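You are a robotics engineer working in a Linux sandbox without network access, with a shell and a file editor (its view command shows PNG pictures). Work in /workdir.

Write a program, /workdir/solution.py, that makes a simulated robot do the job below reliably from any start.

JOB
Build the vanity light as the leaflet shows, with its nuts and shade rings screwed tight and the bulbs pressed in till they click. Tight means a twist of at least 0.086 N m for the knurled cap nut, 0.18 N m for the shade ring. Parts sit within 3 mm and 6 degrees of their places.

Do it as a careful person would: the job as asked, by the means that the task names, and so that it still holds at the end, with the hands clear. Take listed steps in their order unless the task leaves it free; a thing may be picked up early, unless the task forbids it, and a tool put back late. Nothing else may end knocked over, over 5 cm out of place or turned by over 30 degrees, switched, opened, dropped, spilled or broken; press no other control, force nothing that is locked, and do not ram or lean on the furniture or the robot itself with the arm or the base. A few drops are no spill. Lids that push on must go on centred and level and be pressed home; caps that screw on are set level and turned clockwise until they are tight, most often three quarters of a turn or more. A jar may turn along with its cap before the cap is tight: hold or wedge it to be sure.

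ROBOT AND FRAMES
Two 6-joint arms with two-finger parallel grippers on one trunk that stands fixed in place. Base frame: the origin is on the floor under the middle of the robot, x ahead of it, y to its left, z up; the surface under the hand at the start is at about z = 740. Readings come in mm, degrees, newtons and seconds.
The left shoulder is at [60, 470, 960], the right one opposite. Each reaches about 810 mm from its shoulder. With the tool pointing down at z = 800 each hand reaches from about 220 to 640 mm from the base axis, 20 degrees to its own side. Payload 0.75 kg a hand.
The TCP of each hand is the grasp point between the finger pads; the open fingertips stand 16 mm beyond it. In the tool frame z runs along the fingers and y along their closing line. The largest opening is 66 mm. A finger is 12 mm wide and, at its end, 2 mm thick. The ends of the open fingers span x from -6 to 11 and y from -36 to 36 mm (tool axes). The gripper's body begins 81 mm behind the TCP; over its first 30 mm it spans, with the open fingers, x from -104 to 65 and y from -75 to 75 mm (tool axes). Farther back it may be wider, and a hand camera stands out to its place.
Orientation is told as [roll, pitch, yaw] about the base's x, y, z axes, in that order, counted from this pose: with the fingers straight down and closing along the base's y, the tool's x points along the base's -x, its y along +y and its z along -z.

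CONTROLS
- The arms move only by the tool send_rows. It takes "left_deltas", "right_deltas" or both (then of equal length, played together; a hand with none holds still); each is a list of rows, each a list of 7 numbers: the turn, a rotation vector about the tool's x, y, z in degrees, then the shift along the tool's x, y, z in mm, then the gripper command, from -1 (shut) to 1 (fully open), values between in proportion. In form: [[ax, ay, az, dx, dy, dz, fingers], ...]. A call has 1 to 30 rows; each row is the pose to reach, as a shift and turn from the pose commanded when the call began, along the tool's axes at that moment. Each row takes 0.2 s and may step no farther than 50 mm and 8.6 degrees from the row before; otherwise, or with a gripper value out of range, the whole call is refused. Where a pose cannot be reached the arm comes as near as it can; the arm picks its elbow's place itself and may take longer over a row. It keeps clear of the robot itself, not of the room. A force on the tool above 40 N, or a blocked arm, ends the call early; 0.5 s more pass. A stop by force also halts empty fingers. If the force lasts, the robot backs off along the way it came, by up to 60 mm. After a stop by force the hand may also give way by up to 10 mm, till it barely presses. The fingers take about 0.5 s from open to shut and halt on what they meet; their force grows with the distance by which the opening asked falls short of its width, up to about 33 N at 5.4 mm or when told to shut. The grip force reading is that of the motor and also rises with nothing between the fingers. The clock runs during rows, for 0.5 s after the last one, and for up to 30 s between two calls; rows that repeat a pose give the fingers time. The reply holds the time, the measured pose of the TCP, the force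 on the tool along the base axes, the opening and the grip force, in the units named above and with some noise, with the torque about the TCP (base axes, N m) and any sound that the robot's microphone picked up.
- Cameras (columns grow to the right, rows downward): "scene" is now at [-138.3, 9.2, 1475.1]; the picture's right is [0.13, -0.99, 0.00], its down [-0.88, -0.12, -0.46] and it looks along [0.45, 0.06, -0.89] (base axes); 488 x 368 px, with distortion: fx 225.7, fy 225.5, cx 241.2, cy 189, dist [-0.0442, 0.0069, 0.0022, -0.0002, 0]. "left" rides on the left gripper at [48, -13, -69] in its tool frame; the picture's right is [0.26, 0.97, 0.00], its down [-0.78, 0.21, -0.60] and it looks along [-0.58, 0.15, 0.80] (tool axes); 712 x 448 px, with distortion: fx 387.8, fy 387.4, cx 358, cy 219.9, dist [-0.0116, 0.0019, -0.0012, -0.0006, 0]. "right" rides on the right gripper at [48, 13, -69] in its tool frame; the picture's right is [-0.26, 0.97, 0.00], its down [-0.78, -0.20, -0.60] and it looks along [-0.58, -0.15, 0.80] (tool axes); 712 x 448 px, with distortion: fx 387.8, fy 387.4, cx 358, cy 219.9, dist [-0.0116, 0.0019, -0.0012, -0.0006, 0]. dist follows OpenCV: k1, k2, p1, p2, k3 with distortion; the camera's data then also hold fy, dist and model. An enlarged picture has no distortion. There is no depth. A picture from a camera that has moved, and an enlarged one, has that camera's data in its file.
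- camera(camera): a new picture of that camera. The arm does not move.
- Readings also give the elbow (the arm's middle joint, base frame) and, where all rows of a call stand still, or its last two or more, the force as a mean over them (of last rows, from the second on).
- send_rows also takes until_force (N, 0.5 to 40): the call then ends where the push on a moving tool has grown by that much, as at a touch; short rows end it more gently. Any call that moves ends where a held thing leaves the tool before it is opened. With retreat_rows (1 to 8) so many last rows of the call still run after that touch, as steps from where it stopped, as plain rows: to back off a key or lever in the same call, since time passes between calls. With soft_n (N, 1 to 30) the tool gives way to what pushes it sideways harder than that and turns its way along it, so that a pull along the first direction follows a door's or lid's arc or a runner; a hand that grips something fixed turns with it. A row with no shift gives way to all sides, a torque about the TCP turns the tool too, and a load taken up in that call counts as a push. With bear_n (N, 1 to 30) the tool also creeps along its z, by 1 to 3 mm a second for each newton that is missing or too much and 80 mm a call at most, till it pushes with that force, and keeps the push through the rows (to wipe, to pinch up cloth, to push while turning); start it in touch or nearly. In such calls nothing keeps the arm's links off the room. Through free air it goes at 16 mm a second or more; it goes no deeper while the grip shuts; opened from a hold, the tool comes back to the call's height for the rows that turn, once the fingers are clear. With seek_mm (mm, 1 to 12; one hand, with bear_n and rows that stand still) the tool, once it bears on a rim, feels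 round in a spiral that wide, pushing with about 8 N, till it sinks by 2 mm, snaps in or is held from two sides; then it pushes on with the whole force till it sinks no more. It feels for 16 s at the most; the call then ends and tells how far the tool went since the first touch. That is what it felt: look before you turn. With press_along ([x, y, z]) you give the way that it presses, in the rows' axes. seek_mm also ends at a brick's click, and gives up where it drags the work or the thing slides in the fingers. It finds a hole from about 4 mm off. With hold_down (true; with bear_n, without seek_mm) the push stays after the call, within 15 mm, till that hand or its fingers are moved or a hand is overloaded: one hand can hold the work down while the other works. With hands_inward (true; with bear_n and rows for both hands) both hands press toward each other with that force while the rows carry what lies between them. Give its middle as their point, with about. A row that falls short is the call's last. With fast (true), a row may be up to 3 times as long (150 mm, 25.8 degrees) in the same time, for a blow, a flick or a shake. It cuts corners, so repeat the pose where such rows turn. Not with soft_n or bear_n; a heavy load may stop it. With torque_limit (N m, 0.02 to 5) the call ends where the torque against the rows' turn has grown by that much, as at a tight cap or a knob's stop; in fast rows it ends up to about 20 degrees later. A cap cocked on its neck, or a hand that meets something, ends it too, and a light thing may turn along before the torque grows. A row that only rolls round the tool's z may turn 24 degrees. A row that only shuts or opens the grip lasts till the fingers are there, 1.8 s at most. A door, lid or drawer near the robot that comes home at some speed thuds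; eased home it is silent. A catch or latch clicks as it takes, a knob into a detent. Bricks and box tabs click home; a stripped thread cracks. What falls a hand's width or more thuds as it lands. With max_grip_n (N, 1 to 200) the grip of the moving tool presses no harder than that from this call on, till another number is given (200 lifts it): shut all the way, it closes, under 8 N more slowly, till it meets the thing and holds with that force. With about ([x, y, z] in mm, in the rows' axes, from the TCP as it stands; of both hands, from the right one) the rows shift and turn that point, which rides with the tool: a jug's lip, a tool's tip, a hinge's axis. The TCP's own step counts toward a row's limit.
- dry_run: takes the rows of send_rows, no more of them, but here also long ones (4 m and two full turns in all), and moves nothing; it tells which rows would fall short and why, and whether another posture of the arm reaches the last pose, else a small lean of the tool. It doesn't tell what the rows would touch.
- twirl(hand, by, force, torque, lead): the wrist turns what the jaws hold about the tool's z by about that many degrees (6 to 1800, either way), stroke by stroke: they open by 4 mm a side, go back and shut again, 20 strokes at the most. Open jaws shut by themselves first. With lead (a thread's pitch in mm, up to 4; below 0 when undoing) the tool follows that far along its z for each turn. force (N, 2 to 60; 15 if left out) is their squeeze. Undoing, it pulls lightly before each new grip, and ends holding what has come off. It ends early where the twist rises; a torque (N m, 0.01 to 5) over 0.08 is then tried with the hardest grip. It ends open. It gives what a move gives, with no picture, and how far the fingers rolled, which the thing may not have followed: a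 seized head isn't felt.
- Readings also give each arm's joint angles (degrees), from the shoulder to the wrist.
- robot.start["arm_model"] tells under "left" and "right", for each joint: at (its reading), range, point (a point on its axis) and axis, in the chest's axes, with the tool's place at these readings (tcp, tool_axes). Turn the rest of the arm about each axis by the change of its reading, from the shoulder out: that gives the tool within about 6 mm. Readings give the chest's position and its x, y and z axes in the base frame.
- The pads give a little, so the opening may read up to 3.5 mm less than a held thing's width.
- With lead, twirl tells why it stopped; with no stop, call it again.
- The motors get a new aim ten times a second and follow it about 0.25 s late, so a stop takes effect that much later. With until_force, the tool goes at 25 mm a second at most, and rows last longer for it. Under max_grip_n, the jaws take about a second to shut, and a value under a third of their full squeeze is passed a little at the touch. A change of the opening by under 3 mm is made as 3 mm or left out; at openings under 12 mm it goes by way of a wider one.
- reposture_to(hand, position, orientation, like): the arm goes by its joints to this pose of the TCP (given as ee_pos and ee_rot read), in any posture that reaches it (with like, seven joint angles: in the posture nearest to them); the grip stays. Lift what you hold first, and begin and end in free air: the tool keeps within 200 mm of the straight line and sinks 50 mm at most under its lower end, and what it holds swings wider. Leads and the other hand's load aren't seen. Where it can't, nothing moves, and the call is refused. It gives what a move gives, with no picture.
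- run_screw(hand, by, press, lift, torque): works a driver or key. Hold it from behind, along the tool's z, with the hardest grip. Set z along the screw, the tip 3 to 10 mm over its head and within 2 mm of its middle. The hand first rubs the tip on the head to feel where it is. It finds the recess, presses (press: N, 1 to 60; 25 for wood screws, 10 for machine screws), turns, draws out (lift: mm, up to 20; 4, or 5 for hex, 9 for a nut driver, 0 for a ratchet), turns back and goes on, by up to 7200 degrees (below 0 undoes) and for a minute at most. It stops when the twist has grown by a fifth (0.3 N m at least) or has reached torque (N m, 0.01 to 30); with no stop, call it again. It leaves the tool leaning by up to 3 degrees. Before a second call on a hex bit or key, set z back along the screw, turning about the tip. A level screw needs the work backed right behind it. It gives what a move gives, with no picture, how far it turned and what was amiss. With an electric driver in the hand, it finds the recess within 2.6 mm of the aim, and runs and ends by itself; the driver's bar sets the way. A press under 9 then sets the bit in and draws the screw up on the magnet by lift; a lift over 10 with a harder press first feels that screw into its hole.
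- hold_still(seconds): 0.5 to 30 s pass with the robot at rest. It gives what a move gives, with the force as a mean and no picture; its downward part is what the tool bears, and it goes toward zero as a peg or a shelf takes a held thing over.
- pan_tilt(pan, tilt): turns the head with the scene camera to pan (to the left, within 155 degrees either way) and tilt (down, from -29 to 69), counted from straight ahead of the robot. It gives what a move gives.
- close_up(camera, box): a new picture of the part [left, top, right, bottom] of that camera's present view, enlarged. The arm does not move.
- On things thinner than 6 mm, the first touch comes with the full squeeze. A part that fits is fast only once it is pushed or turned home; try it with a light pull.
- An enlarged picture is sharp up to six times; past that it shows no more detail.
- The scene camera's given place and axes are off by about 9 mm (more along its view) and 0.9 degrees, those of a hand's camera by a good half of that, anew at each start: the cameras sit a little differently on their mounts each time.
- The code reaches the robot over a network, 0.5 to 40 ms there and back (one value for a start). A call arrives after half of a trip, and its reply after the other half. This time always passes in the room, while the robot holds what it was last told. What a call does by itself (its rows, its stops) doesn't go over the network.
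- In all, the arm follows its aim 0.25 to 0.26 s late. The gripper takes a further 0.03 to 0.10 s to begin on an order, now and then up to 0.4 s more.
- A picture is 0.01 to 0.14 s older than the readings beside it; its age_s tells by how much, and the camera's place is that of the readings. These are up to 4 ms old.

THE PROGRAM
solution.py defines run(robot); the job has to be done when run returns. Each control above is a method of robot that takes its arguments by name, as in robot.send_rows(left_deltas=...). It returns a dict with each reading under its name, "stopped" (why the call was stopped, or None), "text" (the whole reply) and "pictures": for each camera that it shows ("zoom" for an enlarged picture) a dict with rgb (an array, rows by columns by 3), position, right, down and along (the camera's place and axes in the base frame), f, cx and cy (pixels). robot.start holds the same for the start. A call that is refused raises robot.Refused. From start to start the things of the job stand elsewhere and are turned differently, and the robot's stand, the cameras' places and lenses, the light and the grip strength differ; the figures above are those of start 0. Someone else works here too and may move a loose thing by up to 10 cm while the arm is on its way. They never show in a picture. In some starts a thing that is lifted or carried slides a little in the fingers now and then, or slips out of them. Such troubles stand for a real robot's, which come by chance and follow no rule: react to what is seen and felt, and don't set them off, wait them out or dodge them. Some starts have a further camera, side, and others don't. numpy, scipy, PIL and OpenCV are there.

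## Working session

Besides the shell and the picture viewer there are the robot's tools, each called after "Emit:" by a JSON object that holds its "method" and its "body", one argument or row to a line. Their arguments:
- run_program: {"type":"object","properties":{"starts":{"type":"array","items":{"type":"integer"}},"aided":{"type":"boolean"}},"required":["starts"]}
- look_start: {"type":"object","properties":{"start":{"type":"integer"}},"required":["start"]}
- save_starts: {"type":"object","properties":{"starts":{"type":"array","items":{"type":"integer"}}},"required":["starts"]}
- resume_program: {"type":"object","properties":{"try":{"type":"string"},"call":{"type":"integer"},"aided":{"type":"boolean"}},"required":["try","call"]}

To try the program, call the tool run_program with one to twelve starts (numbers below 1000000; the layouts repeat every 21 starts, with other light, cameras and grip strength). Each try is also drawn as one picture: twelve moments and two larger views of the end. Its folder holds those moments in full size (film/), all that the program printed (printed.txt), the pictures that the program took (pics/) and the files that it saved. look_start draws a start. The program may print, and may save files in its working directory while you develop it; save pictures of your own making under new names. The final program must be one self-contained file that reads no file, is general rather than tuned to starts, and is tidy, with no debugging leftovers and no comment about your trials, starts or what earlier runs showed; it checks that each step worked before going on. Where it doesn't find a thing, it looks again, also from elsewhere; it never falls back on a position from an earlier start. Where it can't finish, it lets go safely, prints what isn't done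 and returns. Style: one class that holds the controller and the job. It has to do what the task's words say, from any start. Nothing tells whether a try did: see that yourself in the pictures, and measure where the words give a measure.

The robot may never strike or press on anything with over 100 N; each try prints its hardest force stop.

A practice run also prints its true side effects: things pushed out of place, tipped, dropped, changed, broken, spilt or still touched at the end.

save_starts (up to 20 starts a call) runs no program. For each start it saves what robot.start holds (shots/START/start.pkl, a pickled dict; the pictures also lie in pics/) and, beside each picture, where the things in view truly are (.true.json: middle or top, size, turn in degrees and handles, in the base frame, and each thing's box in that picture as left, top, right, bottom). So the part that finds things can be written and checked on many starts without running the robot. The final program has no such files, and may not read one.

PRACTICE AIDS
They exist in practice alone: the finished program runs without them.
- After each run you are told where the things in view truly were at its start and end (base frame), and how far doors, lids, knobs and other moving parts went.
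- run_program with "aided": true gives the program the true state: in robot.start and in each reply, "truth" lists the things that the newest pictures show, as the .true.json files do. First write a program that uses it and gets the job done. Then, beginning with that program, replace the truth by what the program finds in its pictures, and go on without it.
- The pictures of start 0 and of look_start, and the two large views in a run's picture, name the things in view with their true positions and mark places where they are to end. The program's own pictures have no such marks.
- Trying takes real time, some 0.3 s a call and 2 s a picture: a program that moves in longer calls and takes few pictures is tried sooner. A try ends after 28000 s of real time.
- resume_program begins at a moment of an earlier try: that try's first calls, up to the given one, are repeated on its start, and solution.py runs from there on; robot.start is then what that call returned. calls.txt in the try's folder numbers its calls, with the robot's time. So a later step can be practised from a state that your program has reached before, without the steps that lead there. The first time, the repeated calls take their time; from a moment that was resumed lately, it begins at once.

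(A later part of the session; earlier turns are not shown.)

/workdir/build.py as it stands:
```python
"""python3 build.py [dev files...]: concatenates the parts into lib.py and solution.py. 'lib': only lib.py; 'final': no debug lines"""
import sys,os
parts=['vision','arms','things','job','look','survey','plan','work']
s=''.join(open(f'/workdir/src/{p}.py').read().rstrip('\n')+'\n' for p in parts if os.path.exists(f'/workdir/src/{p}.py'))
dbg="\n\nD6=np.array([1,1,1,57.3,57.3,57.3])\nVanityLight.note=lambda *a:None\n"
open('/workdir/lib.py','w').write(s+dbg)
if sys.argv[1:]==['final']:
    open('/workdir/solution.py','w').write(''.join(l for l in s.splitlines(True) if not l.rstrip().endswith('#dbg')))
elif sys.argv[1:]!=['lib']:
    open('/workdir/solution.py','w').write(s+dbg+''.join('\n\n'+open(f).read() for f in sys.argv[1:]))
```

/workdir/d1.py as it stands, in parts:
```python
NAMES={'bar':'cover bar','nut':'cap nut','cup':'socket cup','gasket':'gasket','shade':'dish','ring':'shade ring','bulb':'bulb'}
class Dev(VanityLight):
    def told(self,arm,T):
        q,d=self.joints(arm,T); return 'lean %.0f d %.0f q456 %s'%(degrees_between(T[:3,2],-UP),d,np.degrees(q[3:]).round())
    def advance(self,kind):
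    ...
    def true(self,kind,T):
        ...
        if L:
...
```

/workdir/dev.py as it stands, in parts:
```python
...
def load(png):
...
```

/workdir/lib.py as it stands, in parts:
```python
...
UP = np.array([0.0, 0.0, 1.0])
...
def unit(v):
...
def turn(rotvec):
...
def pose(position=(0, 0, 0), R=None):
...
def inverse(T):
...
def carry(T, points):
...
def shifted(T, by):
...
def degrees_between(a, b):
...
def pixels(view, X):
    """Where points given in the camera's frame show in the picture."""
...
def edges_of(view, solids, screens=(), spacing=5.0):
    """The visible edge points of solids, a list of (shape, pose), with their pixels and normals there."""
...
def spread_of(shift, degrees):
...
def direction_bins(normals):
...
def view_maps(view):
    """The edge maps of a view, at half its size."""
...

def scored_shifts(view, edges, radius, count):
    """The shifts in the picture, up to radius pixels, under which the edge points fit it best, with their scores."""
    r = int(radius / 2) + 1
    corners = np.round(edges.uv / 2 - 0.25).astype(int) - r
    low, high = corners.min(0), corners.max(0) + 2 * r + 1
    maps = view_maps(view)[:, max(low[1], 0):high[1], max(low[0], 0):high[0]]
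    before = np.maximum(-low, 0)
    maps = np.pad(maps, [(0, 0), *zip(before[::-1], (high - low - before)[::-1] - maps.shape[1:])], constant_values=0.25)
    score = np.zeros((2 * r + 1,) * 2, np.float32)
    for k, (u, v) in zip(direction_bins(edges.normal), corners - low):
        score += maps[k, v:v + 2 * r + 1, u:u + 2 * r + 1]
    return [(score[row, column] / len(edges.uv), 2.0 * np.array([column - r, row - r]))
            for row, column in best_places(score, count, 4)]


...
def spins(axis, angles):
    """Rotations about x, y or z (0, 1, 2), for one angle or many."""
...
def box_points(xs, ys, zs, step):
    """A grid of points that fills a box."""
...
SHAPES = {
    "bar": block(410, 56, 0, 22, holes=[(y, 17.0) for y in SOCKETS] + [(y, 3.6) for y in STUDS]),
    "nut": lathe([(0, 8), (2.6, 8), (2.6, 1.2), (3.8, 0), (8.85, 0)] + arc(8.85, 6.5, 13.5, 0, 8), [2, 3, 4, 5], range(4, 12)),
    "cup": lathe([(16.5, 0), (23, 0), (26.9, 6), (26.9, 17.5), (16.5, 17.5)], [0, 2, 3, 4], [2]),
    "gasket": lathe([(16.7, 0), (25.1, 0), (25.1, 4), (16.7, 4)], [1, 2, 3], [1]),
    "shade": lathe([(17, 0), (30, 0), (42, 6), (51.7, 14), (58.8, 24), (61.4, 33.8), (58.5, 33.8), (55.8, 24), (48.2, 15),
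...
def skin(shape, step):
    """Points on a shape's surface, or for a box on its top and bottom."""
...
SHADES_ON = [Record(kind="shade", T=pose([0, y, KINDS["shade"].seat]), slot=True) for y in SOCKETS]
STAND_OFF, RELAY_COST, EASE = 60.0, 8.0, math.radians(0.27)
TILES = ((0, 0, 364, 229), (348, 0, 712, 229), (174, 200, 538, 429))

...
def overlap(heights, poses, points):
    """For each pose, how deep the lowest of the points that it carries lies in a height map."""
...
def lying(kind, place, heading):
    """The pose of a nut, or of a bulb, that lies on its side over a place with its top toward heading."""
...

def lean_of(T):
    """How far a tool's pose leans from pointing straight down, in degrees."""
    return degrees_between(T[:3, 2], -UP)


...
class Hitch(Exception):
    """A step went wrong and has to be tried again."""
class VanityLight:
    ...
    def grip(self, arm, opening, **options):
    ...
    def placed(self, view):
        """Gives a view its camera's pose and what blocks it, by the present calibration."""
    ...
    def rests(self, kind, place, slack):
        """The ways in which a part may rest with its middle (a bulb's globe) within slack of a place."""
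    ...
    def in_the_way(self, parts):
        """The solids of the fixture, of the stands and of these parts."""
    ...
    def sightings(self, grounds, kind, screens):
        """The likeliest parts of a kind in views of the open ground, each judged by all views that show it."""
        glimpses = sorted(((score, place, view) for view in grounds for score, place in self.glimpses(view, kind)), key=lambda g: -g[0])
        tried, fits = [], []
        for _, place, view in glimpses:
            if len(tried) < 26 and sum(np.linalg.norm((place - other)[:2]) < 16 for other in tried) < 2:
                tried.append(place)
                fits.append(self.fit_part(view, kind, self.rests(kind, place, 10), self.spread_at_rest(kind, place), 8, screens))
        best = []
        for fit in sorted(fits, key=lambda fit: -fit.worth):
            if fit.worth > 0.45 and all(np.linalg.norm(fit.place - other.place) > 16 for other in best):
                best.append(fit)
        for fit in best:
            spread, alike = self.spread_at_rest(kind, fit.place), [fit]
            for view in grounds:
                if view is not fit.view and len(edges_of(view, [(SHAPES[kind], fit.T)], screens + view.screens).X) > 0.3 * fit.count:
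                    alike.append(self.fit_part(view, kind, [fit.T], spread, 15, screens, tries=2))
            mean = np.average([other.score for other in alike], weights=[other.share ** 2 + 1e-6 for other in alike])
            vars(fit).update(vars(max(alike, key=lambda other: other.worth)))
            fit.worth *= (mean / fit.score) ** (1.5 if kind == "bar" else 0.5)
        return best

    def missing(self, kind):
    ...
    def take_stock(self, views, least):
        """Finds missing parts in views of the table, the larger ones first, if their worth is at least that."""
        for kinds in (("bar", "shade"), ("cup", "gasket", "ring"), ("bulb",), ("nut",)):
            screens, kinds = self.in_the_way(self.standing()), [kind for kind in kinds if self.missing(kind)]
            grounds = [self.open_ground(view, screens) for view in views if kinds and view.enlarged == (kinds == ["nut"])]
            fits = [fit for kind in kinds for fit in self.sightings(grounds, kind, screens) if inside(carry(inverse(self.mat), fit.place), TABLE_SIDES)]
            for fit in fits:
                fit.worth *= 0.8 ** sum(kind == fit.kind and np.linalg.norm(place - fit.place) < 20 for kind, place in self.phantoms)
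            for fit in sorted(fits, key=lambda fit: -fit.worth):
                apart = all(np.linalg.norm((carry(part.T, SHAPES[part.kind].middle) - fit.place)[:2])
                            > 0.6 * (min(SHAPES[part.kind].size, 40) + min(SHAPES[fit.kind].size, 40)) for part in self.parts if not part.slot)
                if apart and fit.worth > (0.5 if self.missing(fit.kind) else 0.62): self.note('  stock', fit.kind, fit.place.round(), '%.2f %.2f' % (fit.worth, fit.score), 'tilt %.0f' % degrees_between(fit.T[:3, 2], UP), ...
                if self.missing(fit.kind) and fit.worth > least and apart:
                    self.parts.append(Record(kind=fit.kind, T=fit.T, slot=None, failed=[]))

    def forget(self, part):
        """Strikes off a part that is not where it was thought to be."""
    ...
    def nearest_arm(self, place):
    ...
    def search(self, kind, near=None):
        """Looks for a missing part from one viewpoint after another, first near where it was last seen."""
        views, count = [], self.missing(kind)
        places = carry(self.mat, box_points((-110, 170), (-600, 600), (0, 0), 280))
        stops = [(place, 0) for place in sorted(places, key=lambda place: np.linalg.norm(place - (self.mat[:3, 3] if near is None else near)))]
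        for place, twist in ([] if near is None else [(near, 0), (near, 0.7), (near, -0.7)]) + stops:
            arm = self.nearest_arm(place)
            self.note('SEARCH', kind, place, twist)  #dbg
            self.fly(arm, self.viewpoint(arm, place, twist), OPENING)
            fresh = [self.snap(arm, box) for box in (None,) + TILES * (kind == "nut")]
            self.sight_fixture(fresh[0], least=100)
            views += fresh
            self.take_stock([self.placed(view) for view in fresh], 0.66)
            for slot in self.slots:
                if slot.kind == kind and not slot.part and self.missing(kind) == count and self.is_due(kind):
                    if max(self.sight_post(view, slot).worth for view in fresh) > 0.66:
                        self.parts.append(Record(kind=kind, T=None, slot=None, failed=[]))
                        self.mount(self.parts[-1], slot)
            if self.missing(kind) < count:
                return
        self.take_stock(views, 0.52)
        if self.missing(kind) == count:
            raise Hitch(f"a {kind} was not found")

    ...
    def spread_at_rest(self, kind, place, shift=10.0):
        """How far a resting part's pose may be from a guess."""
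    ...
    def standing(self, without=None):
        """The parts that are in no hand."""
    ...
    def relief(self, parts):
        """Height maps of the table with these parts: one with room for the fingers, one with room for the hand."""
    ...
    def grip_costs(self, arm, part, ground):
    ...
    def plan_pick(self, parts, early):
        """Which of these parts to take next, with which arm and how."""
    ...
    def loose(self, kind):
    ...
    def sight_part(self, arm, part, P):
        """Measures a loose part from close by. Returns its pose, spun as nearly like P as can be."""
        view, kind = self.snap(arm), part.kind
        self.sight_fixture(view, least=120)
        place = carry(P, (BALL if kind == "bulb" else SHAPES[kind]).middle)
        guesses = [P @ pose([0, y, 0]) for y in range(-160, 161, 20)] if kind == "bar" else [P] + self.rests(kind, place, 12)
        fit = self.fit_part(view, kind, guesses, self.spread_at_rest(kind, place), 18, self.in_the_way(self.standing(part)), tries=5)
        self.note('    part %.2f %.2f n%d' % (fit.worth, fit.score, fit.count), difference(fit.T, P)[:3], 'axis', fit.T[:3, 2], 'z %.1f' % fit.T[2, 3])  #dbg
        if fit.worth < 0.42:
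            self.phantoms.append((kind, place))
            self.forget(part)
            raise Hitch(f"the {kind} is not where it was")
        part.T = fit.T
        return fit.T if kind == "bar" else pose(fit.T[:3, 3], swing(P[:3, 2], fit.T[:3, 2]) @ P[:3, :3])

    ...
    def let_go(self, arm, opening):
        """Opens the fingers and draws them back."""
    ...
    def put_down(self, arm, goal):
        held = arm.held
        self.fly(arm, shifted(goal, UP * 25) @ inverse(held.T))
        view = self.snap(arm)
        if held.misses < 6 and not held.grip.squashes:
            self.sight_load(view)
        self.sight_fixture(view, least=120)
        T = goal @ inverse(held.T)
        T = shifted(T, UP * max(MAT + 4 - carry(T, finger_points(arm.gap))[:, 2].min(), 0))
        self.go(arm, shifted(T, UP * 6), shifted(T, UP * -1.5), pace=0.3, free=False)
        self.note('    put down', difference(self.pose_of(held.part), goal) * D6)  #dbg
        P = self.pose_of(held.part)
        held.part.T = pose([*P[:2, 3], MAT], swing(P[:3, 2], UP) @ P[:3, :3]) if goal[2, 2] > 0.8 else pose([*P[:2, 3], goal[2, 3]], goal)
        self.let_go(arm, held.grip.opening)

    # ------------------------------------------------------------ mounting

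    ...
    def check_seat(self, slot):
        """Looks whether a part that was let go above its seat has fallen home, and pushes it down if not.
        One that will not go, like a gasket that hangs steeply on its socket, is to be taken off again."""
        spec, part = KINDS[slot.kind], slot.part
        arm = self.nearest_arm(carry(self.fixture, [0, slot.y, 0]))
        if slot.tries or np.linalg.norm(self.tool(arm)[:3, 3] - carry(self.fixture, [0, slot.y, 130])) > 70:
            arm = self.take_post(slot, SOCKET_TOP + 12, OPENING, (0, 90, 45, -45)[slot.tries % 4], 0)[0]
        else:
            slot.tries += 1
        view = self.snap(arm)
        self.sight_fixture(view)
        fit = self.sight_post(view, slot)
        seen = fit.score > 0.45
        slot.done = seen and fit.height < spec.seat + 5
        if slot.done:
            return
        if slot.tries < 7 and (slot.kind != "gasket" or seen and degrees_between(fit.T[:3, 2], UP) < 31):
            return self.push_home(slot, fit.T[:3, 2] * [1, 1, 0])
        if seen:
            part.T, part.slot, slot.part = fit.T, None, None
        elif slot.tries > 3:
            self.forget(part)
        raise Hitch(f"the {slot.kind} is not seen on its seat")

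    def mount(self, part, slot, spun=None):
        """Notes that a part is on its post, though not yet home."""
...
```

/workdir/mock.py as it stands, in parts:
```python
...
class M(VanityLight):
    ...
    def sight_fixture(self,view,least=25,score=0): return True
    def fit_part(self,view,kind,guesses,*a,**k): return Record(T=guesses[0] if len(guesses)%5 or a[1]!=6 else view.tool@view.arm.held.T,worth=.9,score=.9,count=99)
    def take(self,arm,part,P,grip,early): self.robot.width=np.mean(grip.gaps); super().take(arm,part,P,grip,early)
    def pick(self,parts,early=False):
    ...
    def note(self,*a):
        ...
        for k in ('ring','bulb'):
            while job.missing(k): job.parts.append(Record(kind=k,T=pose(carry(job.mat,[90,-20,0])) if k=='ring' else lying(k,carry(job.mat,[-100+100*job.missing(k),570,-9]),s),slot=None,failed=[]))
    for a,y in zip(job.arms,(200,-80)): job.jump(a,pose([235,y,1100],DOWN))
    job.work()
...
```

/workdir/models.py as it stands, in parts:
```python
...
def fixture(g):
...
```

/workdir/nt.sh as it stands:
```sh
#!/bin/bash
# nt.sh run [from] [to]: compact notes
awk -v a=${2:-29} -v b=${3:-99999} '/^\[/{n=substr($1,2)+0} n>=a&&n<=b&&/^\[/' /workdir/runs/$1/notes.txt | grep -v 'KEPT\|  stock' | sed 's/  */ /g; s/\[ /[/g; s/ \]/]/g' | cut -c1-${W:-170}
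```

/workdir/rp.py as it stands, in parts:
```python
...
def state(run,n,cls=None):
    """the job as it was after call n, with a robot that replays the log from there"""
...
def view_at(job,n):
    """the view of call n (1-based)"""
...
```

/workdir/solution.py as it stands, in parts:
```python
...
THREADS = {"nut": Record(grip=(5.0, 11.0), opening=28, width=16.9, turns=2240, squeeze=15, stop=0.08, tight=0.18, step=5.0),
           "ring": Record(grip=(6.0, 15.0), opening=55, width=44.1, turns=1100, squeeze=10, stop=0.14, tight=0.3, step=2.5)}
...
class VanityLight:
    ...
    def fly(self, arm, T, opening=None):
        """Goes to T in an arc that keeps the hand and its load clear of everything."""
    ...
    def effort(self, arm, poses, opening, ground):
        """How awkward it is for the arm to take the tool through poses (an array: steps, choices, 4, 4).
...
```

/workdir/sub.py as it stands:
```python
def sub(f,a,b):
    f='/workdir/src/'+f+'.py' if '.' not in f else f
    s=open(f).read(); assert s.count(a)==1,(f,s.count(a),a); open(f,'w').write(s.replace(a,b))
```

```bash
cd /workdir && rm -rf old/src_024b && cp -r src old/src_024b && cat > ed7.py <<'E'
from sub import sub
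sub('vision','''def scored_shifts(view''','''def unexplained(view, solids):
    """A copy of a view whose edge maps lack the edges of these solids."""
    maps, edges = view_maps(view), edges_of(view, solids, view.screens, 2)
    known, (u, v) = np.zeros(maps.shape, np.uint8), (edges.uv / 2).astype(int).T
    known[(direction_bins(edges.normal) + [[-1], [0], [1]]) % 8, v, u] = 1
    known = [cv2.dilate(layer, np.ones((7, 7), np.uint8)) for layer in known]
    return Record(**{**vars(view), "maps": np.where(known, np.minimum(maps, 0.25), maps)})


def scored_shifts(view''')
sub('things','''TILES = (''','''TILTS = [pose(R=turn(R[:, 0] * tilt)) for tilt in np.radians(np.arange(0, 49, 6)) for R in spins(2, np.arange(16) * math.pi / 8)]
ASKEW = spread_of([10, 10, 8], [12, 12, 15])
TILES = (''')
sub('things','''def lean_of(T):''','''def fallen(kind, places, heights):
    """The ways in which a part may lie over places of a height map: as low as a tilt lets it, or on its side."""
    shape, headings = SHAPES[kind], {"nut": 12, "ring": 6, "bulb": 12}.get(kind, 0)
    sides = [pose(R=lying(kind, UP, heading)) for heading in np.arange(headings) * math.pi / 6]
    turns, points, poses = np.array(sides + TILTS) @ pose(-shape.middle), skin(shape, shape.size / 6), []
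    for place in places:
        lifts = overlap(heights, pose(place) @ turns, points)
        ways = list(range(headings)) + [headings + np.argmin(lifts[headings:])]
        poses += [shifted(turns[k], place + UP * lifts[k]) for k in ways]
    return poses


def lean_of(T):''')
sub('look','''        for fit in best:
            spread, alike = self.spread_at_rest(kind, fit.place), [fit]
            for view in grounds:
                if view is not fit.view and len(edges_of(view, [(SHAPES[kind], fit.T)], screens + view.screens).X) > 0.3 * fit.count:
                    alike.append(self.fit_part(view, kind, [fit.T], spread, 15, screens, tries=2))
            mean = np.average([other.score for other in alike], weights=[other.share ** 2 + 1e-6 for other in alike])
            vars(fit).update(vars(max(alike, key=lambda other: other.worth)))
            fit.worth *= (mean / fit.score) ** (1.5 if kind == "bar" else 0.5)
        return best
''','''        return [self.cross_checked(fit, grounds, self.spread_at_rest(kind, fit.place), screens) for fit in best]

    def cross_checked(self, fit, views, spread, screens):
        """The best fit of a part in all views that show its place, judged by them all."""
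        kind, alike = fit.kind, [fit]
        for view in views:
            if view is not fit.view and len(edges_of(view, [(SHAPES[kind], fit.T)], screens + view.screens).X) > 0.3 * fit.count:
                alike.append(self.fit_part(view, kind, [fit.T], spread, 15, screens, tries=2))
        mean = np.average([other.score for other in alike], weights=[other.share ** 2 + 1e-6 for other in alike])
        fit = max(alike, key=lambda other: other.worth)
        fit.worth *= (mean / max(fit.score, 0.01)) ** (1.5 if kind == "bar" else 0.5)
        return fit

    def find_fallen(self, kind, views, near):
        """Looks round a place for a part that has come to lie askew, on its side or on other things."""
        screens, heights = self.in_the_way(self.standing()), self.relief(self.standing()).tight
        views = [unexplained(self.placed(view), screens) for view in views if view.enlarged == (kind == "nut")]

        def novelty(view, T, slack, screens=()):
            seen = carry(inverse(view.T), T[:3, 3])
            edges = edges_of(view, [(SHAPES[kind], T)], screens) if (abs(pixels(view, seen) / view.size - 0.5) < 0.5).all() else None
            return scored_shifts(view, edges, slack * view.f[0] / seen[2], 1)[0][0] if edges and len(edges.X) > 12 else 0.0

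        guesses = fallen(kind, near + box_points((-160, 160), (-160, 160), (0, 0), 16), heights)
        starts = sorted(((novelty(view, T, 8), view, T) for view in views for T in guesses), key=lambda start: -start[0])
        fits = [self.fit_part(view, kind, [T], ASKEW, 8, screens, 2) for _, view, T in starts[:40]]
        fits = [self.cross_checked(fit, views, ASKEW, screens) for fit in sorted(fits, key=lambda fit: -fit.worth)[:8]]
        for fit in sorted(fits, key=lambda fit: -fit.worth):
            self.note('  fallen', kind, fit.place, '%.2f %.2f' % (fit.worth, fit.score), 'new %.2f' % novelty(fit.view, fit.T, 0, screens + fit.view.screens), 'tilt %.0f' % degrees_between(fit.T[:3, 2], UP))  #dbg
            if fit.worth > 0.6 and novelty(fit.view, fit.T, 0, screens + fit.view.screens) > 0.5:
                return self.parts.append(Record(kind=kind, T=fit.T, slot=None, failed=[], askew=True))
''')
sub('look','self.parts.append(Record(kind=fit.kind, T=fit.T, slot=None, failed=[]))','self.parts.append(Record(kind=fit.kind, T=fit.T, slot=None, failed=[], askew=False))')
sub('look','self.parts.append(Record(kind=kind, T=None, slot=None, failed=[]))','self.parts.append(Record(kind=kind, T=None, slot=None, failed=[], askew=False))')
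sub('look','''            if self.missing(kind) < count:
                return
        self.take_stock(views, 0.52)''','''            if twist < 0 and self.missing(kind) == count:
                self.find_fallen(kind, views[-3 * len(fresh):], place)
            if self.missing(kind) < count:
                return
        self.take_stock(views, 0.52)''')
sub('work','''        guesses = [P @ pose([0, y, 0]) for y in range(-160, 161, 20)] if kind == "bar" else [P] + self.rests(kind, place, 12)
        fit = self.fit_part(view, kind, guesses, self.spread_at_rest(kind, place), 18, self.in_the_way(self.standing(part)), tries=5)''','''        guesses = [P @ pose([0, y, 0]) for y in range(-160, 161, 20)] if kind == "bar" else [P] + self.rests(kind, place, 12)
        spread = ASKEW if part.askew else self.spread_at_rest(kind, place)
        fit = self.fit_part(view, kind, guesses, spread, 18, self.in_the_way(self.standing(part)), tries=5)''')
sub('work','''        self.let_go(arm, held.grip.opening)

    # ------------------------------------------------------------ mounting''','''        held.part.askew = False
        self.let_go(arm, held.grip.opening)

    # ------------------------------------------------------------ mounting''')
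sub('work','part.T, part.slot, slot.part = fit.T, None, None','part.T, part.slot, slot.part, part.askew = fit.T, None, None, True')
E
python3 ed7.py && sed -i 's/slot=None,failed=\[\]/slot=None,failed=[],askew=False/' mock.py pl1.py && python3 build.py lib && grep -n "SEARCH\|FORGET\|KEPT" runs/024_start67/notes.txt | sed 's/  */ /g' | sed -n '1,400p' | grep -B1 -A6 -m1 "FORGET" | cut -c1-120; python3 - <<'E'
import pickle
s,log=pickle.load(open('/workdir/runs/024_start67/log.pkl','rb'))
print([(i+1,l[0][:3]) for i,l in enumerate(log) if l[0] in('camera','close_up')][20:60])
E
```

```text
[(27, 'cam'), (28, 'clo'), (29, 'clo'), (30, 'clo'), (33, 'cam'), (38, 'cam'), (43, 'cam'), (48, 'cam'), (60, 'cam'), (65, 'cam'), (73, 'cam'), (103, 'cam'), (111, 'cam'), (119, 'cam'), (127, 'cam'), (136, 'cam'), (153, 'cam'), (161, 'cam'), (167, 'cam'), (170, 'cam'), (173, 'cam'), (176, 'cam'), (179, 'cam'), (182, 'cam'), (187, 'cam'), (193, 'cam'), (198, 'cam'), (200, 'cam'), (208, 'cam'), (217, 'cam'), (223, 'cam'), (229, 'cam'), (235, 'cam'), (236, 'clo'), (237, 'clo'), (238, 'clo'), (240, 'cam'), (241, 'clo'), (242, 'clo'), (243, 'clo')]Traceback (most recent call last):
  File "/workdir/ed7.py", line 28, in <module>
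    sub('look','''        for fit in best:
    ~~~^^^^^^^^^^^^^^^^^^^^^^^^^^^^^^^^^^^
                spread, alike = self.spread_at_rest(kind, fit.place), [fit]
                ^^^^^^^^^^^^^^^^^^^^^^^^^^^^^^^^^^^^^^^^^^^^^^^^^^^^^^^^^^^
    ...<37 lines>...
                    return self.parts.append(Record(kind=kind, T=fit.T, slot=None, failed=[], askew=True))
                    ^^^^^^^^^^^^^^^^^^^^^^^^^^^^^^^^^^^^^^^^^^^^^^^^^^^^^^^^^^^^^^^^^^^^^^^^^^^^^^^^^^^^^^
    ''')
    ^^^^
  File "/workdir/sub.py", line 3, in sub
    s=open(f).read(); assert s.count(a)==1,(f,s.count(a),a); open(f,'w').write(s.replace(a,b))
                             ^^^^^^^^^^^^^
AssertionError: ('/workdir/src/look.py', 0, '        for fit in best:\n            spread, alike = self.spread_at_rest(kind, fit.place), [fit]\n            for view in grounds:\n                if view is not fit.view and len(edges_of(view, [(SHAPES[kind], fit.T)], screens + view.screens).X) > 0.3 * fit.count:\n                    alike.append(self.fit_part(view, kind, [fit.T], spread, 15, screens, tries=2))\n            mean = np.average([other.score for other in alike], weights=[other.share ** 2 + 1e-6 for other in alike])\n            vars(fit).update(vars(max(alike, key=lambda other: other.worth)))\n            fit.worth *= (mean / fit.score) ** (1.5 if kind == "bar" else 0.5)\n        return best\n')
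```

```bash
cd /workdir && rm -rf src && cp -r old/src_024b src && sed -i "s/sub('look'/sub('survey'/" ed7.py && python3 ed7.py && sed -i 's/slot=None,failed=\[\]/slot=None,failed=[],askew=False/' mock.py pl1.py && python3 build.py lib && W=140 ./nt.sh 024_start67 225 262 | grep -v "calib\|settle\|UNSURE" | head -20; ls runs/024_start67/state_* | sed 's/.*state_//; s/.pkl//' | sort -n | tr '\n' ' '
```

```text
[225 311.3] grip 4.0 [-1.21 1.98 48.36] twist -0.029 turned 0
[227 313.8] HITCH the fingers missed the nut on its post
[229 314.7] POST nut 70.0 left lean 0 d 461 q456 [-2. 57. -160.]
[231 317.9] grip 4.0 [-0.48 1.18 47.11] twist 0.000 turned 0
[233 320.3] FORGET nut [443.39 218.83 792.]
[233 320.3] TRUE [452.0, 202.0, 796.0] tilt 87 est-true [-8.6 16.8 6.]
[233 320.3] HITCH the fingers missed the nut on its post
[233 320.3] SEARCH nut [443.39 218.83 792.] 0
[238 322.8] seat 0.40 0.40 n28 [0.03 -0.47 38.92] tilt 1.0 want 38.0
[238 322.8] TRUE [452.0, 202.0, 796.0] tilt 87 est-true [-7.9 16.7 1.9]
[238 322.8] seat 0.22 0.27 n32 [-3.6 -3.68 33.18] tilt 1.1 want 38.0
[238 322.8] TRUE [452.0, 202.0, 796.0] tilt 87 est-true [-11.8 13.2 -3.8]
[238 322.8] seat 0.00 0.00 n0 [0. 0. 38.] tilt 0.0 want 38.0
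[238 322.8] TRUE [452.0, 202.0, 796.0] tilt 87 est-true [-8. 17. 1.]
[238 322.8] seat 0.00 0.00 n0 [0. 0. 38.] tilt 0.0 want 38.0
[238 322.8] TRUE [452.0, 202.0, 796.0] tilt 87 est-true [-8. 17. 1.]
[238 322.8] SEARCH nut [443.39 218.83 792.] 0.7
[243 324.7] seat 0.19 0.19 n31 [0.1 -2.29 46.79] tilt 0.9 want 38.0
[243 324.7] TRUE [452.0, 202.0, 796.0] tilt 87 est-true [-7.7 14.8 9.8]
[243 324.7] seat 0.18 0.22 n33 [-2.55 -3.41 31.97] tilt 2.2 want 38.0
30 36 41 46 57 63 70 99 109 117 125 132 148 159 164 176 185 190 196 198 206 215 221 227 233 311 380 448 516 584 
```

```bash
cd /workdir && cat > t9.py <<'E'
from rp import *
job=state('024_start67',233)
for p in job.parts: p.askew=False
V=[view_at(job,n) for n in (235,236,237,238,240,241,242,243,245,246,247,248)]
t=time.time(); n=len(job.parts)
job.find_fallen('nut',V,np.array([443.39,218.83,792.]))
print(time.time()-t,len(job.parts)-n,job.parts[-1].T)
E
python3 t9.py
```

```text
  fallen nut [453.4  202.04 799.25] 0.70 0.79 new 0.58 tilt 86
33.980448484420776 1 [[ -0.03  -0.92  -0.4  457.36]
 [  0.06  -0.4    0.92 192.89]
 [ -1.     0.     0.07 798.56]
 [  0.     0.     0.     1.  ]]
```

```bash
cd /workdir && cat > ed8.py <<'E'
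from sub import sub
sub('survey','self.parts.append(Record(kind=fit.kind, T=fit.T, slot=None, failed=[], askew=False))','self.add_part(fit.kind, fit.T)')
sub('survey','''                        self.parts.append(Record(kind=kind, T=None, slot=None, failed=[], askew=False))
                        self.mount(self.parts[-1], slot)''','''                        self.mount(self.add_part(kind, None), slot)''')
sub('survey','''                return self.parts.append(Record(kind=kind, T=fit.T, slot=None, failed=[], askew=True))''','''                return self.add_part(kind, fit.T, askew=True)''')
sub('survey','''    def take_stock(self''','''    def add_part(self, kind, T, askew=False):
        self.parts.append(Record(kind=kind, T=T, askew=askew, slot=None, failed=[], waits=0))
        return self.parts[-1]

    def take_stock(self''')
sub('plan','''        A part that is taken early goes to a place that stays in reach when the shades are on."""
        ground = self.relief(self.standing(part) + (SHADES_ON if early else []))''','''        A part that is taken early goes to another place, which stays in reach when the shades are on."""
        ground = self.relief(self.standing(part) + (SHADES_ON + [Record(kind=part.kind, T=part.T, slot=None)] if early else []))''')
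sub('plan','''    def shut_in(self):
        """The loose rings that would be much harder to take once the shades are on."""
        rings = []
        for ring in self.loose("ring"):
            others = [part for part in self.standing(ring) if part.kind != "shade"]
            now, later = (min(self.grip_costs(arm, ring, self.relief(parts))[0].min() for arm in self.arms)
                          for parts in (self.standing(ring), others + SHADES_ON))
            if later > now + RELAY_COST:
                rings.append(ring)
        return rings
''','''    def cost_among(self, part, others):
        """The cost of the best grip on a part among these others."""
        ground = self.relief([other for other in others if other is not part])
        return min(self.grip_costs(arm, part, ground)[0].min() for arm in self.arms)

    def shut_in(self):
        """The loose rings that would be much harder to take once the shades are on."""
        later = [part for part in self.parts if part.kind != "shade"] + SHADES_ON
        return [ring for ring in self.loose("ring") if self.cost_among(ring, later) > self.cost_among(ring, self.parts) + RELAY_COST]

    def blockers(self, part):
        """The loose parts without which this one would be much easier to take."""
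        now = self.cost_among(part, self.parts)
        near = [other for other in self.standing(part) if not other.slot and np.linalg.norm(other.T[:3, 3] - part.T[:3, 3]) < 220]
        return [one for one in near if self.cost_among(part, [other for other in self.parts if other is not one]) < now - 25]
''')
sub('plan','''        choices, best = [], Record(cost=np.inf)''','''        choices, best = [], Record(cost=np.inf, part=parts[0])''')
sub('work','''        """Takes the handiest of these parts. If it lies otherwise than was thought, the grip is planned anew."""
        for _ in range(4):
            plan = self.plan_pick(parts, early)
            if plan.cost > 150:
                self.forget(parts[0])
                raise Hitch(f"no {parts[0].kind} can be reached")''','''        """Takes the handiest of these parts, or first what is in its way. If it lies otherwise than was thought,
        the grip is planned anew."""
        for _ in range(4):
            plan = self.plan_pick(parts, early)
            blockers = self.blockers(plan.part) if plan.cost > 40 and not early and plan.part.waits < 2 else []
            if blockers:
                plan.part.waits += 1
                return self.pick(blockers, early=True)
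            if plan.cost > 150:
                self.forget(plan.part)
                raise Hitch(f"no {plan.part.kind} can be reached")''')
E
python3 ed8.py && sed -i 's/askew=False/askew=False,waits=0/' mock.py pl1.py && sed -i "s/guesses\[0\] if len(guesses)%5/guesses[8] if len(guesses)==17 else guesses[0] if len(guesses)%5/" mock.py && python3 build.py lib && cat > mk.sh <<'E'
#!/bin/bash
# mk.sh layouts: compact mock
python3 mock.py "$@" -v 2>&1 | awk '/PICK/{for(i=1;i<=NF;i++) if($i=="cost" && $(i+1)>28) print; next} /HITCH|robot s|Stopped|Not done|Trace|Error|File|JUMP|LIMIT|FAR|REFUSED/' | sed 's/  */ /g' | cut -c1-150
E
chmod +x mk.sh; (./mk.sh 0 3 4 6 > /tmp/a.txt & ./mk.sh 8 9 19 11 > /tmp/b.txt; wait); cat /tmp/a.txt /tmp/b.txt
```

```text
0 robot s 657 calls 418 pics 73 real 21 {}
3 robot s 671 calls 422 pics 71 real 19 {('pick', 'ring'): (-1, 353), ('fly', 'deliver', 'shade'): (3, 400)}
 85 PICK nut right cost 42.7 grip 44 [627.64 -53.47 748.85] to [318.17 -14.38]
4 robot s 651 calls 410 pics 71 real 24 {}
6 robot s 682 calls 434 pics 77 real 24 {}
8 robot s 646 calls 414 pics 71 real 20 {('pick', 'ring'): (1, 446)}
9 robot s 646 calls 410 pics 71 real 20 {}
19 robot s 661 calls 420 pics 73 real 22 {}
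11 robot s 596 calls 376 pics 65 real 20 {}
```

```bash
cd /workdir && python3 - <<'E'
from sub import sub
sub('plan','''        ground = self.relief(self.standing(part) + (SHADES_ON + [Record(kind=part.kind, T=part.T, slot=None)] if early else []))''','''        ghosts = [Record(kind=part.kind, T=part.T, slot=None)] + SHADES_ON * (part.kind in ("ring", "bulb"))
        ground = self.relief(self.standing(part) + ghosts * early)''')
sub('mock.py',"    for a,y in zip(job.arms","""    if '-b' in sys.argv:
        n=max(job.loose('nut'),key=lambda p:p.T[0,3]); sh=min(job.loose('shade'),key=lambda p:np.linalg.norm(p.T[:3,3]-n.T[:3,3])); a=job.nearest_arm(n.T[:3,3])
        sh.T=pose(np.r_[(n.T[:3,3]-unit((n.T[:3,3]-a.shoulder)*[1,1,0])*85)[:2],749]); print('moved',sh.T[:3,3])
    for a,y in zip(job.arms""")
E
python3 build.py lib; python3 mock.py 19 4 -v -b 2>&1 | grep "PICK\|HITCH\|robot s\|moved\|Err" | sed 's/  */ /g' | cut -c1-120 | awk '/moved/{n=0} {n++} n<8||/robot s|HITCH/'
```

```text
moved [ 584.8 -143.86 749. ]
 5 PICK bar left cost 0.5 grip 0 [303. 235. 749.] to 0.0
 22 PICK nut right cost 8.5 grip 0 [ 442. -143. 749.] to [318.17 -1.88]
 35 PICK nut left cost 0.3 grip 0 [318.25 -1.73 749. ] to -70.0
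 95 PICK shade right cost 11.5 grip 0 [ 584.8 -143.86 749. ] to [ 411.97 -203.75]
 110 PICK nut right cost 17.9 grip 10 [657. -99. 740.] to [318.17 93.12]
 122 PICK nut left cost 0.0 grip 0 [318.17 93.11 749. ] to 70.0
19 robot s 670 calls 428 pics 75 real 23 {}
moved [ 559.11 -103.76 749. ]
 5 PICK bar left cost 0.5 grip 0 [327. 150. 749.] to 0.0
 22 PICK nut right cost 6.6 grip 8 [ 479. -206. 749.] to -70.0
 84 PICK shade right cost 11.1 grip 1 [ 559.11 -103.76 749. ] to [ 540.93 -253.75]
 100 PICK nut right cost 42.7 grip 44 [627.64 -53.47 748.85] to [318.17 -14.38]
 114 PICK nut left cost 8.6 grip 9 [318.28 -14.22 757.85] to 70.0
 174 PICK cup right cost 2.5 grip 4 [ 420. -140. 749.25] to -140.0
4 robot s 660 calls 418 pics 73 real 25 {}
```

```bash
cd /workdir && cat > d2.py <<'E'
class Dev(Dev):
    drops={'nut':1,'cup':3,'shade':3,'ring':1,'bulb':1}
    def finish(self,slot):
        if slot.kind in THREADS: slot.done=True
        else: super().finish(slot)
    def advance(self,kind):
        if kind=='gasket':
            for s in self.slots: s.done=s.done or s.kind=='gasket'
            return
        super().advance(kind)
    def insert(self,arm,slot,spun):
        if not hasattr(self,'rng'): self.rng=np.random.default_rng(int(self.robot.start['left_ee_pos'][0]*10)); self.dropped=[]
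        key=(slot.kind,sum(s.done for s in self.slots if s.kind==slot.kind))
        if key in self.dropped or key[1]>=self.drops.get(slot.kind,0): return super().insert(arm,slot,spun)
        self.dropped.append(key); held=arm.held; g=self.relief(self.standing())
        for _ in range(30):
            P=self.fixture@pose([self.rng.uniform(-75,45),slot.y+self.rng.uniform(-90,90),0],spun)
            P=shifted(P,UP*max(overlap(g.wide,P,skin(SHAPES[slot.kind],8))+self.rng.uniform(25,50),60)); T=P@inverse(held.T)
            if self.effort(arm,np.array([[T]]),66,g)[0]<25: break
        else: return super().insert(arm,slot,spun)
        self.fly(arm,T); self.note('DROP',slot.kind,(inverse(self.fixture)@P)[:3,3]); self.grip(arm,held.grip.opening,free=False)
    def search(self,kind,near=None):
        try: super().search(kind,near)
        except Hitch as h:
            if 'not found' in str(h): next(s for s in self.slots if s.kind==kind and not s.part and not s.done).part=self.add_part(kind,pose([300,-700,0])); s=next(s for s in self.slots if s.part is self.parts[-1]); s.done=True; s.part.slot=s; s.part.T=pose([0,0,-200])
            raise
        finally:
            self.note('FOUND',kind,self.missing(kind),carry(self.parts[-1].T,SHAPES[kind].middle),'askew',self.parts[-1].askew,'slot',bool(self.parts[-1].slot),'TRUTH',[(t['centre'],t['tilt']) for t in self.robot.__dict__.get('truth',[]) if NAMES[kind] in t['name'] and near is not None and np.linalg.norm((np.array(t['centre'])-near)[:2])<220])
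E
python3 build.py d1.py d2.py harness.py && python3 -c "import ast;ast.parse(open('/workdir/solution.py').read())"
```

```text
(no output)
```

Emit:
{"method": "run_program", "body": {
  "starts": [84,85,88,89,91,94],
  "aided": true
}}

```text
start 84: the program ran to its end; ended at 766 s after 576 calls; force stops 0; side effects: none; picture: runs/025_start84/film.png
truly, at the start (base frame, mm): lamp cover bar middle [327.0, 150.0, 760.0], turned -90.0 degrees; socket cup middle [367.0, -339.0, 755.0], turned -167.0 degrees; shade gasket middle [573.0, 355.0, 759.0], turned 90.0 degrees; frosted dish shade middle [327.0, 523.0, 766.0], turned 80.0 degrees; socket cup middle [335.0, -161.0, 758.0], turned -98.0 degrees; shade gasket middle [573.0, 275.0, 759.0], turned 90.0 degrees; frosted dish shade middle [558.0, 509.0, 766.0], turned 7.0 degrees; socket cup middle [420.0, -140.0, 758.0], turned 90.0 degrees; shade gasket middle [573.0, 195.0, 759.0], turned 90.0 degrees; frosted dish shade middle [609.0, -197.0, 766.0], turned -52.0 degrees; knurled cap nut middle [420.0, -220.0, 759.0], turned 90.0 degrees; knurled cap nut middle [262.0, -262.0, 749.0], turned -82.0 degrees; shade ring middle [581.0, 116.0, 759.0], turned -70.0 degrees; push-in bulb middle [528.0, 709.0, 759.0], turned 59.0 degrees; shade ring middle [560.0, 13.0, 759.0], turned -124.0 degrees; push-in bulb middle [408.0, 699.0, 759.0], turned 35.0 degrees
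truly, at the end (base frame, mm): lamp cover bar middle [443.0, 150.0, 776.0], turned -90.0 degrees; socket cup middle [443.0, 150.0, 796.0], turned -148.0 degrees; shade gasket middle [573.0, 355.0, 759.0], turned 90.0 degrees; frosted dish shade middle [443.0, 151.0, 822.0], turned -65.0 degrees; socket cup middle [444.0, 290.0, 796.0], turned 131.0 degrees; shade gasket middle [573.0, 275.0, 759.0], turned 90.0 degrees; frosted dish shade middle [444.0, 290.0, 822.0], turned 167.0 degrees; socket cup middle [444.0, 10.0, 796.0], turned 141.0 degrees; shade gasket middle [573.0, 195.0, 759.0], turned 90.0 degrees; frosted dish shade middle [444.0, 9.0, 822.0], turned 117.0 degrees; knurled cap nut middle [443.0, 80.0, 801.0], turned 157.0 degrees; shade ring middle [443.0, 290.0, 819.0], turned 86.0 degrees; push-in bulb middle [443.0, 290.0, 854.0], turned -48.0 degrees; shade ring middle [443.0, 150.0, 830.0], turned 23.0 degrees; push-in bulb middle [443.0, 10.0, 854.0], turned 99.0 degrees; shade ring middle [443.0, 10.0, 830.0], turned 163.0 degrees
The vanity light is built.

start 85: the program ran to its end; ended at 687 s after 493 calls; force stops 0; side effects: none; picture: runs/025_start85/film.png
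truly, at the start (base frame, mm): lamp cover bar middle [317.0, 131.0, 760.0], turned 97.0 degrees; socket cup middle [277.0, -142.0, 756.0], turned 46.0 degrees; shade gasket middle [573.0, 355.0, 759.0], turned 90.0 degrees; frosted dish shade middle [370.0, 475.0, 766.0], turned 90.0 degrees; socket cup middle [335.0, -279.0, 758.0], turned -61.0 degrees; shade gasket middle [573.0, 275.0, 759.0], turned 90.0 degrees; frosted dish shade middle [540.0, 475.0, 766.0], turned 90.0 degrees; socket cup middle [442.0, -138.0, 758.0], turned 3.0 degrees; shade gasket middle [573.0, 195.0, 759.0], turned 90.0 degrees; frosted dish shade middle [563.0, -179.0, 766.0], turned 90.0 degrees; knurled cap nut middle [438.0, -202.0, 759.0], turned -164.0 degrees; knurled cap nut middle [376.0, -393.0, 750.0], turned 64.0 degrees; shade ring middle [588.0, 87.0, 759.0], turned -100.0 degrees; push-in bulb middle [449.0, 687.0, 759.0], turned -31.0 degrees; shade ring middle [573.0, 25.0, 759.0], turned 90.0 degrees; push-in bulb middle [565.0, 743.0, 759.0], turned 90.0 degrees
truly, at the end (base frame, mm): lamp cover bar middle [442.0, 150.0, 776.0], turned 90.0 degrees; shade gasket middle [573.0, 355.0, 759.0], turned 90.0 degrees; frosted dish shade middle [442.0, 150.0, 822.0], turned 153.0 degrees; shade gasket middle [573.0, 275.0, 759.0], turned 90.0 degrees; frosted dish shade middle [444.0, 290.0, 822.0], turned -169.0 degrees; socket cup middle [442.0, 9.0, 796.0], turned 134.0 degrees; shade gasket middle [573.0, 195.0, 759.0], turned 90.0 degrees; frosted dish shade middle [442.0, 10.0, 822.0], turned 37.0 degrees; knurled cap nut middle [443.0, 220.0, 801.0], turned -75.0 degrees; shade ring middle [443.0, 150.0, 830.0], turned 4.0 degrees; push-in bulb middle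 [444.0, 37.0, 859.0], turned -163.0 degrees; shade ring middle [443.0, 290.0, 819.0], turned -128.0 degrees; push-in bulb middle [443.0, 150.0, 854.0], turned 111.0 degrees; shade ring middle [443.0, 10.0, 830.0], turned 81.0 degrees; push-in bulb middle [444.0, 290.0, 854.0], turned 53.0 degrees; blue t-shirt middle [633.0, -456.0, 772.0], its own corners (two of the hem, then the upper outer ends) [[554.0, -460.0, 741.0], [626.0, -452.0, 741.0], [682.0, -554.0, 741.0], [578.0, -379.0, 741.0]], the middle of its top edge [717.0, -479.0, 745.0], 21% lying open
The vanity light is built.

start 88: the program ran to its end; ended at 629 s after 460 calls; force stops 13, the hardest at 46 N; side effects: none; picture: runs/025_start88/film.png
truly, at the start (base frame, mm): lamp cover bar middle [327.0, 150.0, 760.0], turned -90.0 degrees; socket cup middle [366.0, -294.0, 758.0], turned -3.0 degrees; shade gasket middle [573.0, 355.0, 759.0], turned 90.0 degrees; frosted dish shade middle [356.0, 506.0, 766.0], turned 120.0 degrees; socket cup middle [294.0, -162.0, 758.0], turned 128.0 degrees; shade gasket middle [573.0, 275.0, 759.0], turned 90.0 degrees; frosted dish shade middle [540.0, 475.0, 766.0], turned 90.0 degrees; socket cup middle [420.0, -140.0, 758.0], turned 90.0 degrees; shade gasket middle [573.0, 195.0, 759.0], turned 90.0 degrees; frosted dish shade middle [602.0, -231.0, 766.0], turned -146.0 degrees; knurled cap nut middle [479.0, -206.0, 759.0], turned 109.0 degrees; knurled cap nut middle [637.0, -57.0, 749.0], turned -93.0 degrees; shade ring middle [536.0, 102.0, 759.0], turned -172.0 degrees; push-in bulb middle [416.0, 660.0, 759.0], turned 141.0 degrees; shade ring middle [570.0, 16.0, 759.0], turned 49.0 degrees; push-in bulb middle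 [549.0, 719.0, 759.0], turned 152.0 degrees
truly, at the end (base frame, mm): lamp cover bar middle [444.0, 151.0, 776.0], turned -90.0 degrees; socket cup middle [444.0, 150.0, 796.0], turned 126.0 degrees; shade gasket middle [573.0, 355.0, 759.0], turned 90.0 degrees; frosted dish shade middle [441.0, 150.0, 822.0], turned -34.0 degrees; socket cup middle [443.0, 289.0, 796.0], turned -121.0 degrees; shade gasket middle [573.0, 275.0, 759.0], turned 90.0 degrees; frosted dish shade middle [443.0, 291.0, 822.0], turned 138.0 degrees; socket cup middle [444.0, 10.0, 796.0], turned 80.0 degrees; shade gasket middle [573.0, 195.0, 759.0], turned 90.0 degrees; frosted dish shade middle [443.0, 10.0, 822.0], turned 135.0 degrees; knurled cap nut middle [443.0, 220.0, 801.0], turned -115.0 degrees; shade ring middle [402.0, 146.0, 834.0], turned -54.0 degrees; push-in bulb middle [416.0, 660.0, 759.0], turned 141.0 degrees; shade ring middle [444.0, 150.0, 831.0], turned -175.0 degrees; push-in bulb middle [549.0, 719.0, 759.0], turned 152.0 degrees; shade ring middle [443.0, 290.0, 830.0], turned 100.0 degrees
Stopped: a move was cut short: stopped in row 2 (left hand): the force on the tool passed its limit at 40 N (the readings are from after the stop); the commanded pose is now the measured one.
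Not done: bulb, bulb, bulb.

start 89: the program ran to its end; ended at 354 s after 247 calls; force stops 0; side effects: none; picture: runs/025_start89/film.png
truly, at the start (base frame, mm): lamp cover bar middle [327.0, 50.0, 760.0], turned -90.0 degrees; socket cup middle [344.0, -206.0, 758.0], turned -76.0 degrees; shade gasket middle [573.0, 255.0, 759.0], turned 90.0 degrees; frosted dish shade middle [370.0, 375.0, 766.0], turned 90.0 degrees; socket cup middle [356.0, -387.0, 758.0], turned -162.0 degrees; shade gasket middle [573.0, 175.0, 759.0], turned 90.0 degrees; frosted dish shade middle [559.0, 383.0, 766.0], turned 161.0 degrees; socket cup middle [424.0, -265.0, 758.0], turned -113.0 degrees; shade gasket middle [573.0, 95.0, 759.0], turned 90.0 degrees; frosted dish shade middle [562.0, -307.0, 766.0], turned 28.0 degrees; knurled cap nut middle [420.0, -320.0, 759.0], turned 90.0 degrees; knurled cap nut middle [276.0, -386.0, 750.0], turned 142.0 degrees; shade ring middle [548.0, -157.0, 759.0], turned 80.0 degrees; push-in bulb middle [342.0, 574.0, 759.0], turned -162.0 degrees; shade ring middle [611.0, -47.0, 759.0], turned 128.0 degrees; push-in bulb middle [511.0, 544.0, 763.0], turned 27.0 degrees
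truly, at the end (base frame, mm): lamp cover bar middle [442.0, 51.0, 776.0], turned -90.0 degrees; socket cup middle [443.0, -90.0, 796.0], turned -67.0 degrees; shade gasket middle [573.0, 255.0, 759.0], turned 90.0 degrees; frosted dish shade middle [370.0, 375.0, 766.0], turned 90.0 degrees; socket cup middle [381.0, 73.0, 768.0], turned -3.0 degrees; shade gasket middle [573.0, 175.0, 759.0], turned 90.0 degrees; frosted dish shade middle [559.0, 383.0, 766.0], turned 161.0 degrees; socket cup middle [443.0, 50.0, 796.0], turned 28.0 degrees; shade gasket middle [573.0, 95.0, 759.0], turned 90.0 degrees; frosted dish shade middle [562.0, -307.0, 766.0], turned 28.0 degrees; knurled cap nut middle [443.0, 120.0, 801.0], turned 174.0 degrees; knurled cap nut middle [443.0, -20.0, 801.0], turned 43.0 degrees; shade ring middle [548.0, -157.0, 759.0], turned 80.0 degrees; push-in bulb middle [342.0, 574.0, 759.0], turned -162.0 degrees; shade ring middle [611.0, -47.0, 759.0], turned 128.0 degrees; push-in bulb middle [511.0, 544.0, 763.0], turned 27.0 degrees
Stopped: no cup can be reached.
Not done: cup, gasket, gasket, gasket, shade, shade, shade, ring, ring, ring, bulb, bulb, bulb.

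start 91: the program ran to its end; ended at 127 s after 110 calls; force stops 0; side effects: none; picture: runs/025_start91/film.png
truly, at the start (base frame, mm): lamp cover bar middle [327.0, 50.0, 760.0], turned -90.0 degrees; socket cup middle [330.0, -230.0, 758.0], turned 90.0 degrees; shade gasket middle [573.0, 255.0, 759.0], turned 90.0 degrees; frosted dish shade middle [370.0, 375.0, 766.0], turned 90.0 degrees; socket cup middle [340.0, -387.0, 758.0], turned 79.0 degrees; shade gasket middle [573.0, 175.0, 759.0], turned 90.0 degrees; frosted dish shade middle [540.0, 375.0, 766.0], turned 90.0 degrees; socket cup middle [420.0, -240.0, 758.0], turned 90.0 degrees; shade gasket middle [573.0, 95.0, 759.0], turned 90.0 degrees; frosted dish shade middle [562.0, -340.0, 766.0], turned -88.0 degrees; knurled cap nut middle [411.0, -304.0, 759.0], turned -1.0 degrees; knurled cap nut middle [261.0, -344.0, 750.0], turned -121.0 degrees; shade ring middle [545.0, -214.0, 759.0], turned 45.0 degrees; push-in bulb middle [272.0, 482.0, 763.0], turned -178.0 degrees; shade ring middle [584.0, -98.0, 759.0], turned 59.0 degrees; push-in bulb middle [696.0, 399.0, 759.0], turned -172.0 degrees
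truly, at the end (base frame, mm): lamp cover bar middle [442.0, 51.0, 776.0], turned -90.0 degrees; socket cup middle [330.0, -230.0, 758.0], turned 90.0 degrees; shade gasket middle [573.0, 255.0, 759.0], turned 90.0 degrees; frosted dish shade middle [370.0, 375.0, 766.0], turned 90.0 degrees; socket cup middle [340.0, -387.0, 758.0], turned 79.0 degrees; shade gasket middle [573.0, 175.0, 759.0], turned 90.0 degrees; frosted dish shade middle [540.0, 375.0, 766.0], turned 90.0 degrees; socket cup middle [420.0, -240.0, 758.0], turned 90.0 degrees; shade gasket middle [573.0, 95.0, 759.0], turned 90.0 degrees; frosted dish shade middle [562.0, -340.0, 766.0], turned -88.0 degrees; knurled cap nut middle [434.0, -59.0, 797.0], turned 150.0 degrees; knurled cap nut middle [443.0, -20.0, 801.0], turned 34.0 degrees; shade ring middle [545.0, -214.0, 759.0], turned 46.0 degrees; push-in bulb middle [272.0, 483.0, 763.0], turned -179.0 degrees; shade ring middle [584.0, -98.0, 759.0], turned 59.0 degrees; push-in bulb middle [696.0, 399.0, 759.0], turned -172.0 degrees
Stopped: a move was cut short: out of reach.
Not done: nut, cup, cup, cup, gasket, gasket, gasket, shade, shade, shade, ring, ring, ring, bulb, bulb, bulb.

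start 94: the program ran to its end; ended at 656 s after 486 calls; force stops 0; side effects: vl ring2 on the floor; picture: runs/025_start94/film.png
truly, at the start (base frame, mm): lamp cover bar middle [327.0, 250.0, 760.0], turned -90.0 degrees; socket cup middle [506.0, -91.0, 758.0], turned 38.0 degrees; shade gasket middle [573.0, 455.0, 759.0], turned 90.0 degrees; frosted dish shade middle [314.0, 754.0, 762.0], turned 47.0 degrees; socket cup middle [347.0, -142.0, 758.0], turned 74.0 degrees; shade gasket middle [573.0, 375.0, 759.0], turned 90.0 degrees; frosted dish shade middle [540.0, 575.0, 766.0], turned 90.0 degrees; socket cup middle [420.0, -40.0, 758.0], turned 90.0 degrees; shade gasket middle [573.0, 295.0, 759.0], turned 90.0 degrees; frosted dish shade middle [629.0, -87.0, 765.0], turned -172.0 degrees; knurled cap nut middle [436.0, -103.0, 759.0], turned 146.0 degrees; knurled cap nut middle [431.0, -311.0, 750.0], turned -120.0 degrees; shade ring middle [572.0, 109.0, 759.0], turned 91.0 degrees; push-in bulb middle [269.0, 514.0, 763.0], turned -58.0 degrees; shade ring middle [633.0, 174.0, 757.0], turned 4.0 degrees; push-in bulb middle [696.0, 576.0, 759.0], turned 106.0 degrees
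truly, at the end (base frame, mm): lamp cover bar middle [443.0, 251.0, 776.0], turned -90.0 degrees; socket cup middle [548.0, 53.0, 758.0], turned 65.0 degrees; shade gasket middle [573.0, 455.0, 759.0], turned 90.0 degrees; frosted dish shade middle [443.0, 110.0, 804.0], turned 8.0 degrees; shade gasket middle [573.0, 375.0, 759.0], turned 90.0 degrees; frosted dish shade middle [499.0, 278.0, 794.0], turned 93.0 degrees; socket cup middle [442.0, 250.0, 796.0], turned 47.0 degrees; shade gasket middle [566.0, 288.0, 762.0], turned 80.0 degrees; frosted dish shade middle [443.0, 388.0, 822.0], turned -49.0 degrees; knurled cap nut middle [443.0, 180.0, 801.0], turned -24.0 degrees; shade ring middle [443.0, 390.0, 830.0], turned -39.0 degrees; push-in bulb middle [269.0, 514.0, 763.0], turned -56.0 degrees; shade ring middle [443.0, 250.0, 830.0], turned -117.0 degrees; push-in bulb middle [696.0, 576.0, 759.0], turned 106.0 degrees; push-in bulb middle [443.0, 250.0, 854.0], turned 50.0 degrees; lamp backplate middle [443.0, 250.0, 789.0], turned -90.0 degrees
Stopped: a move was cut short: out of reach.
Not done: bulb, bulb.
```

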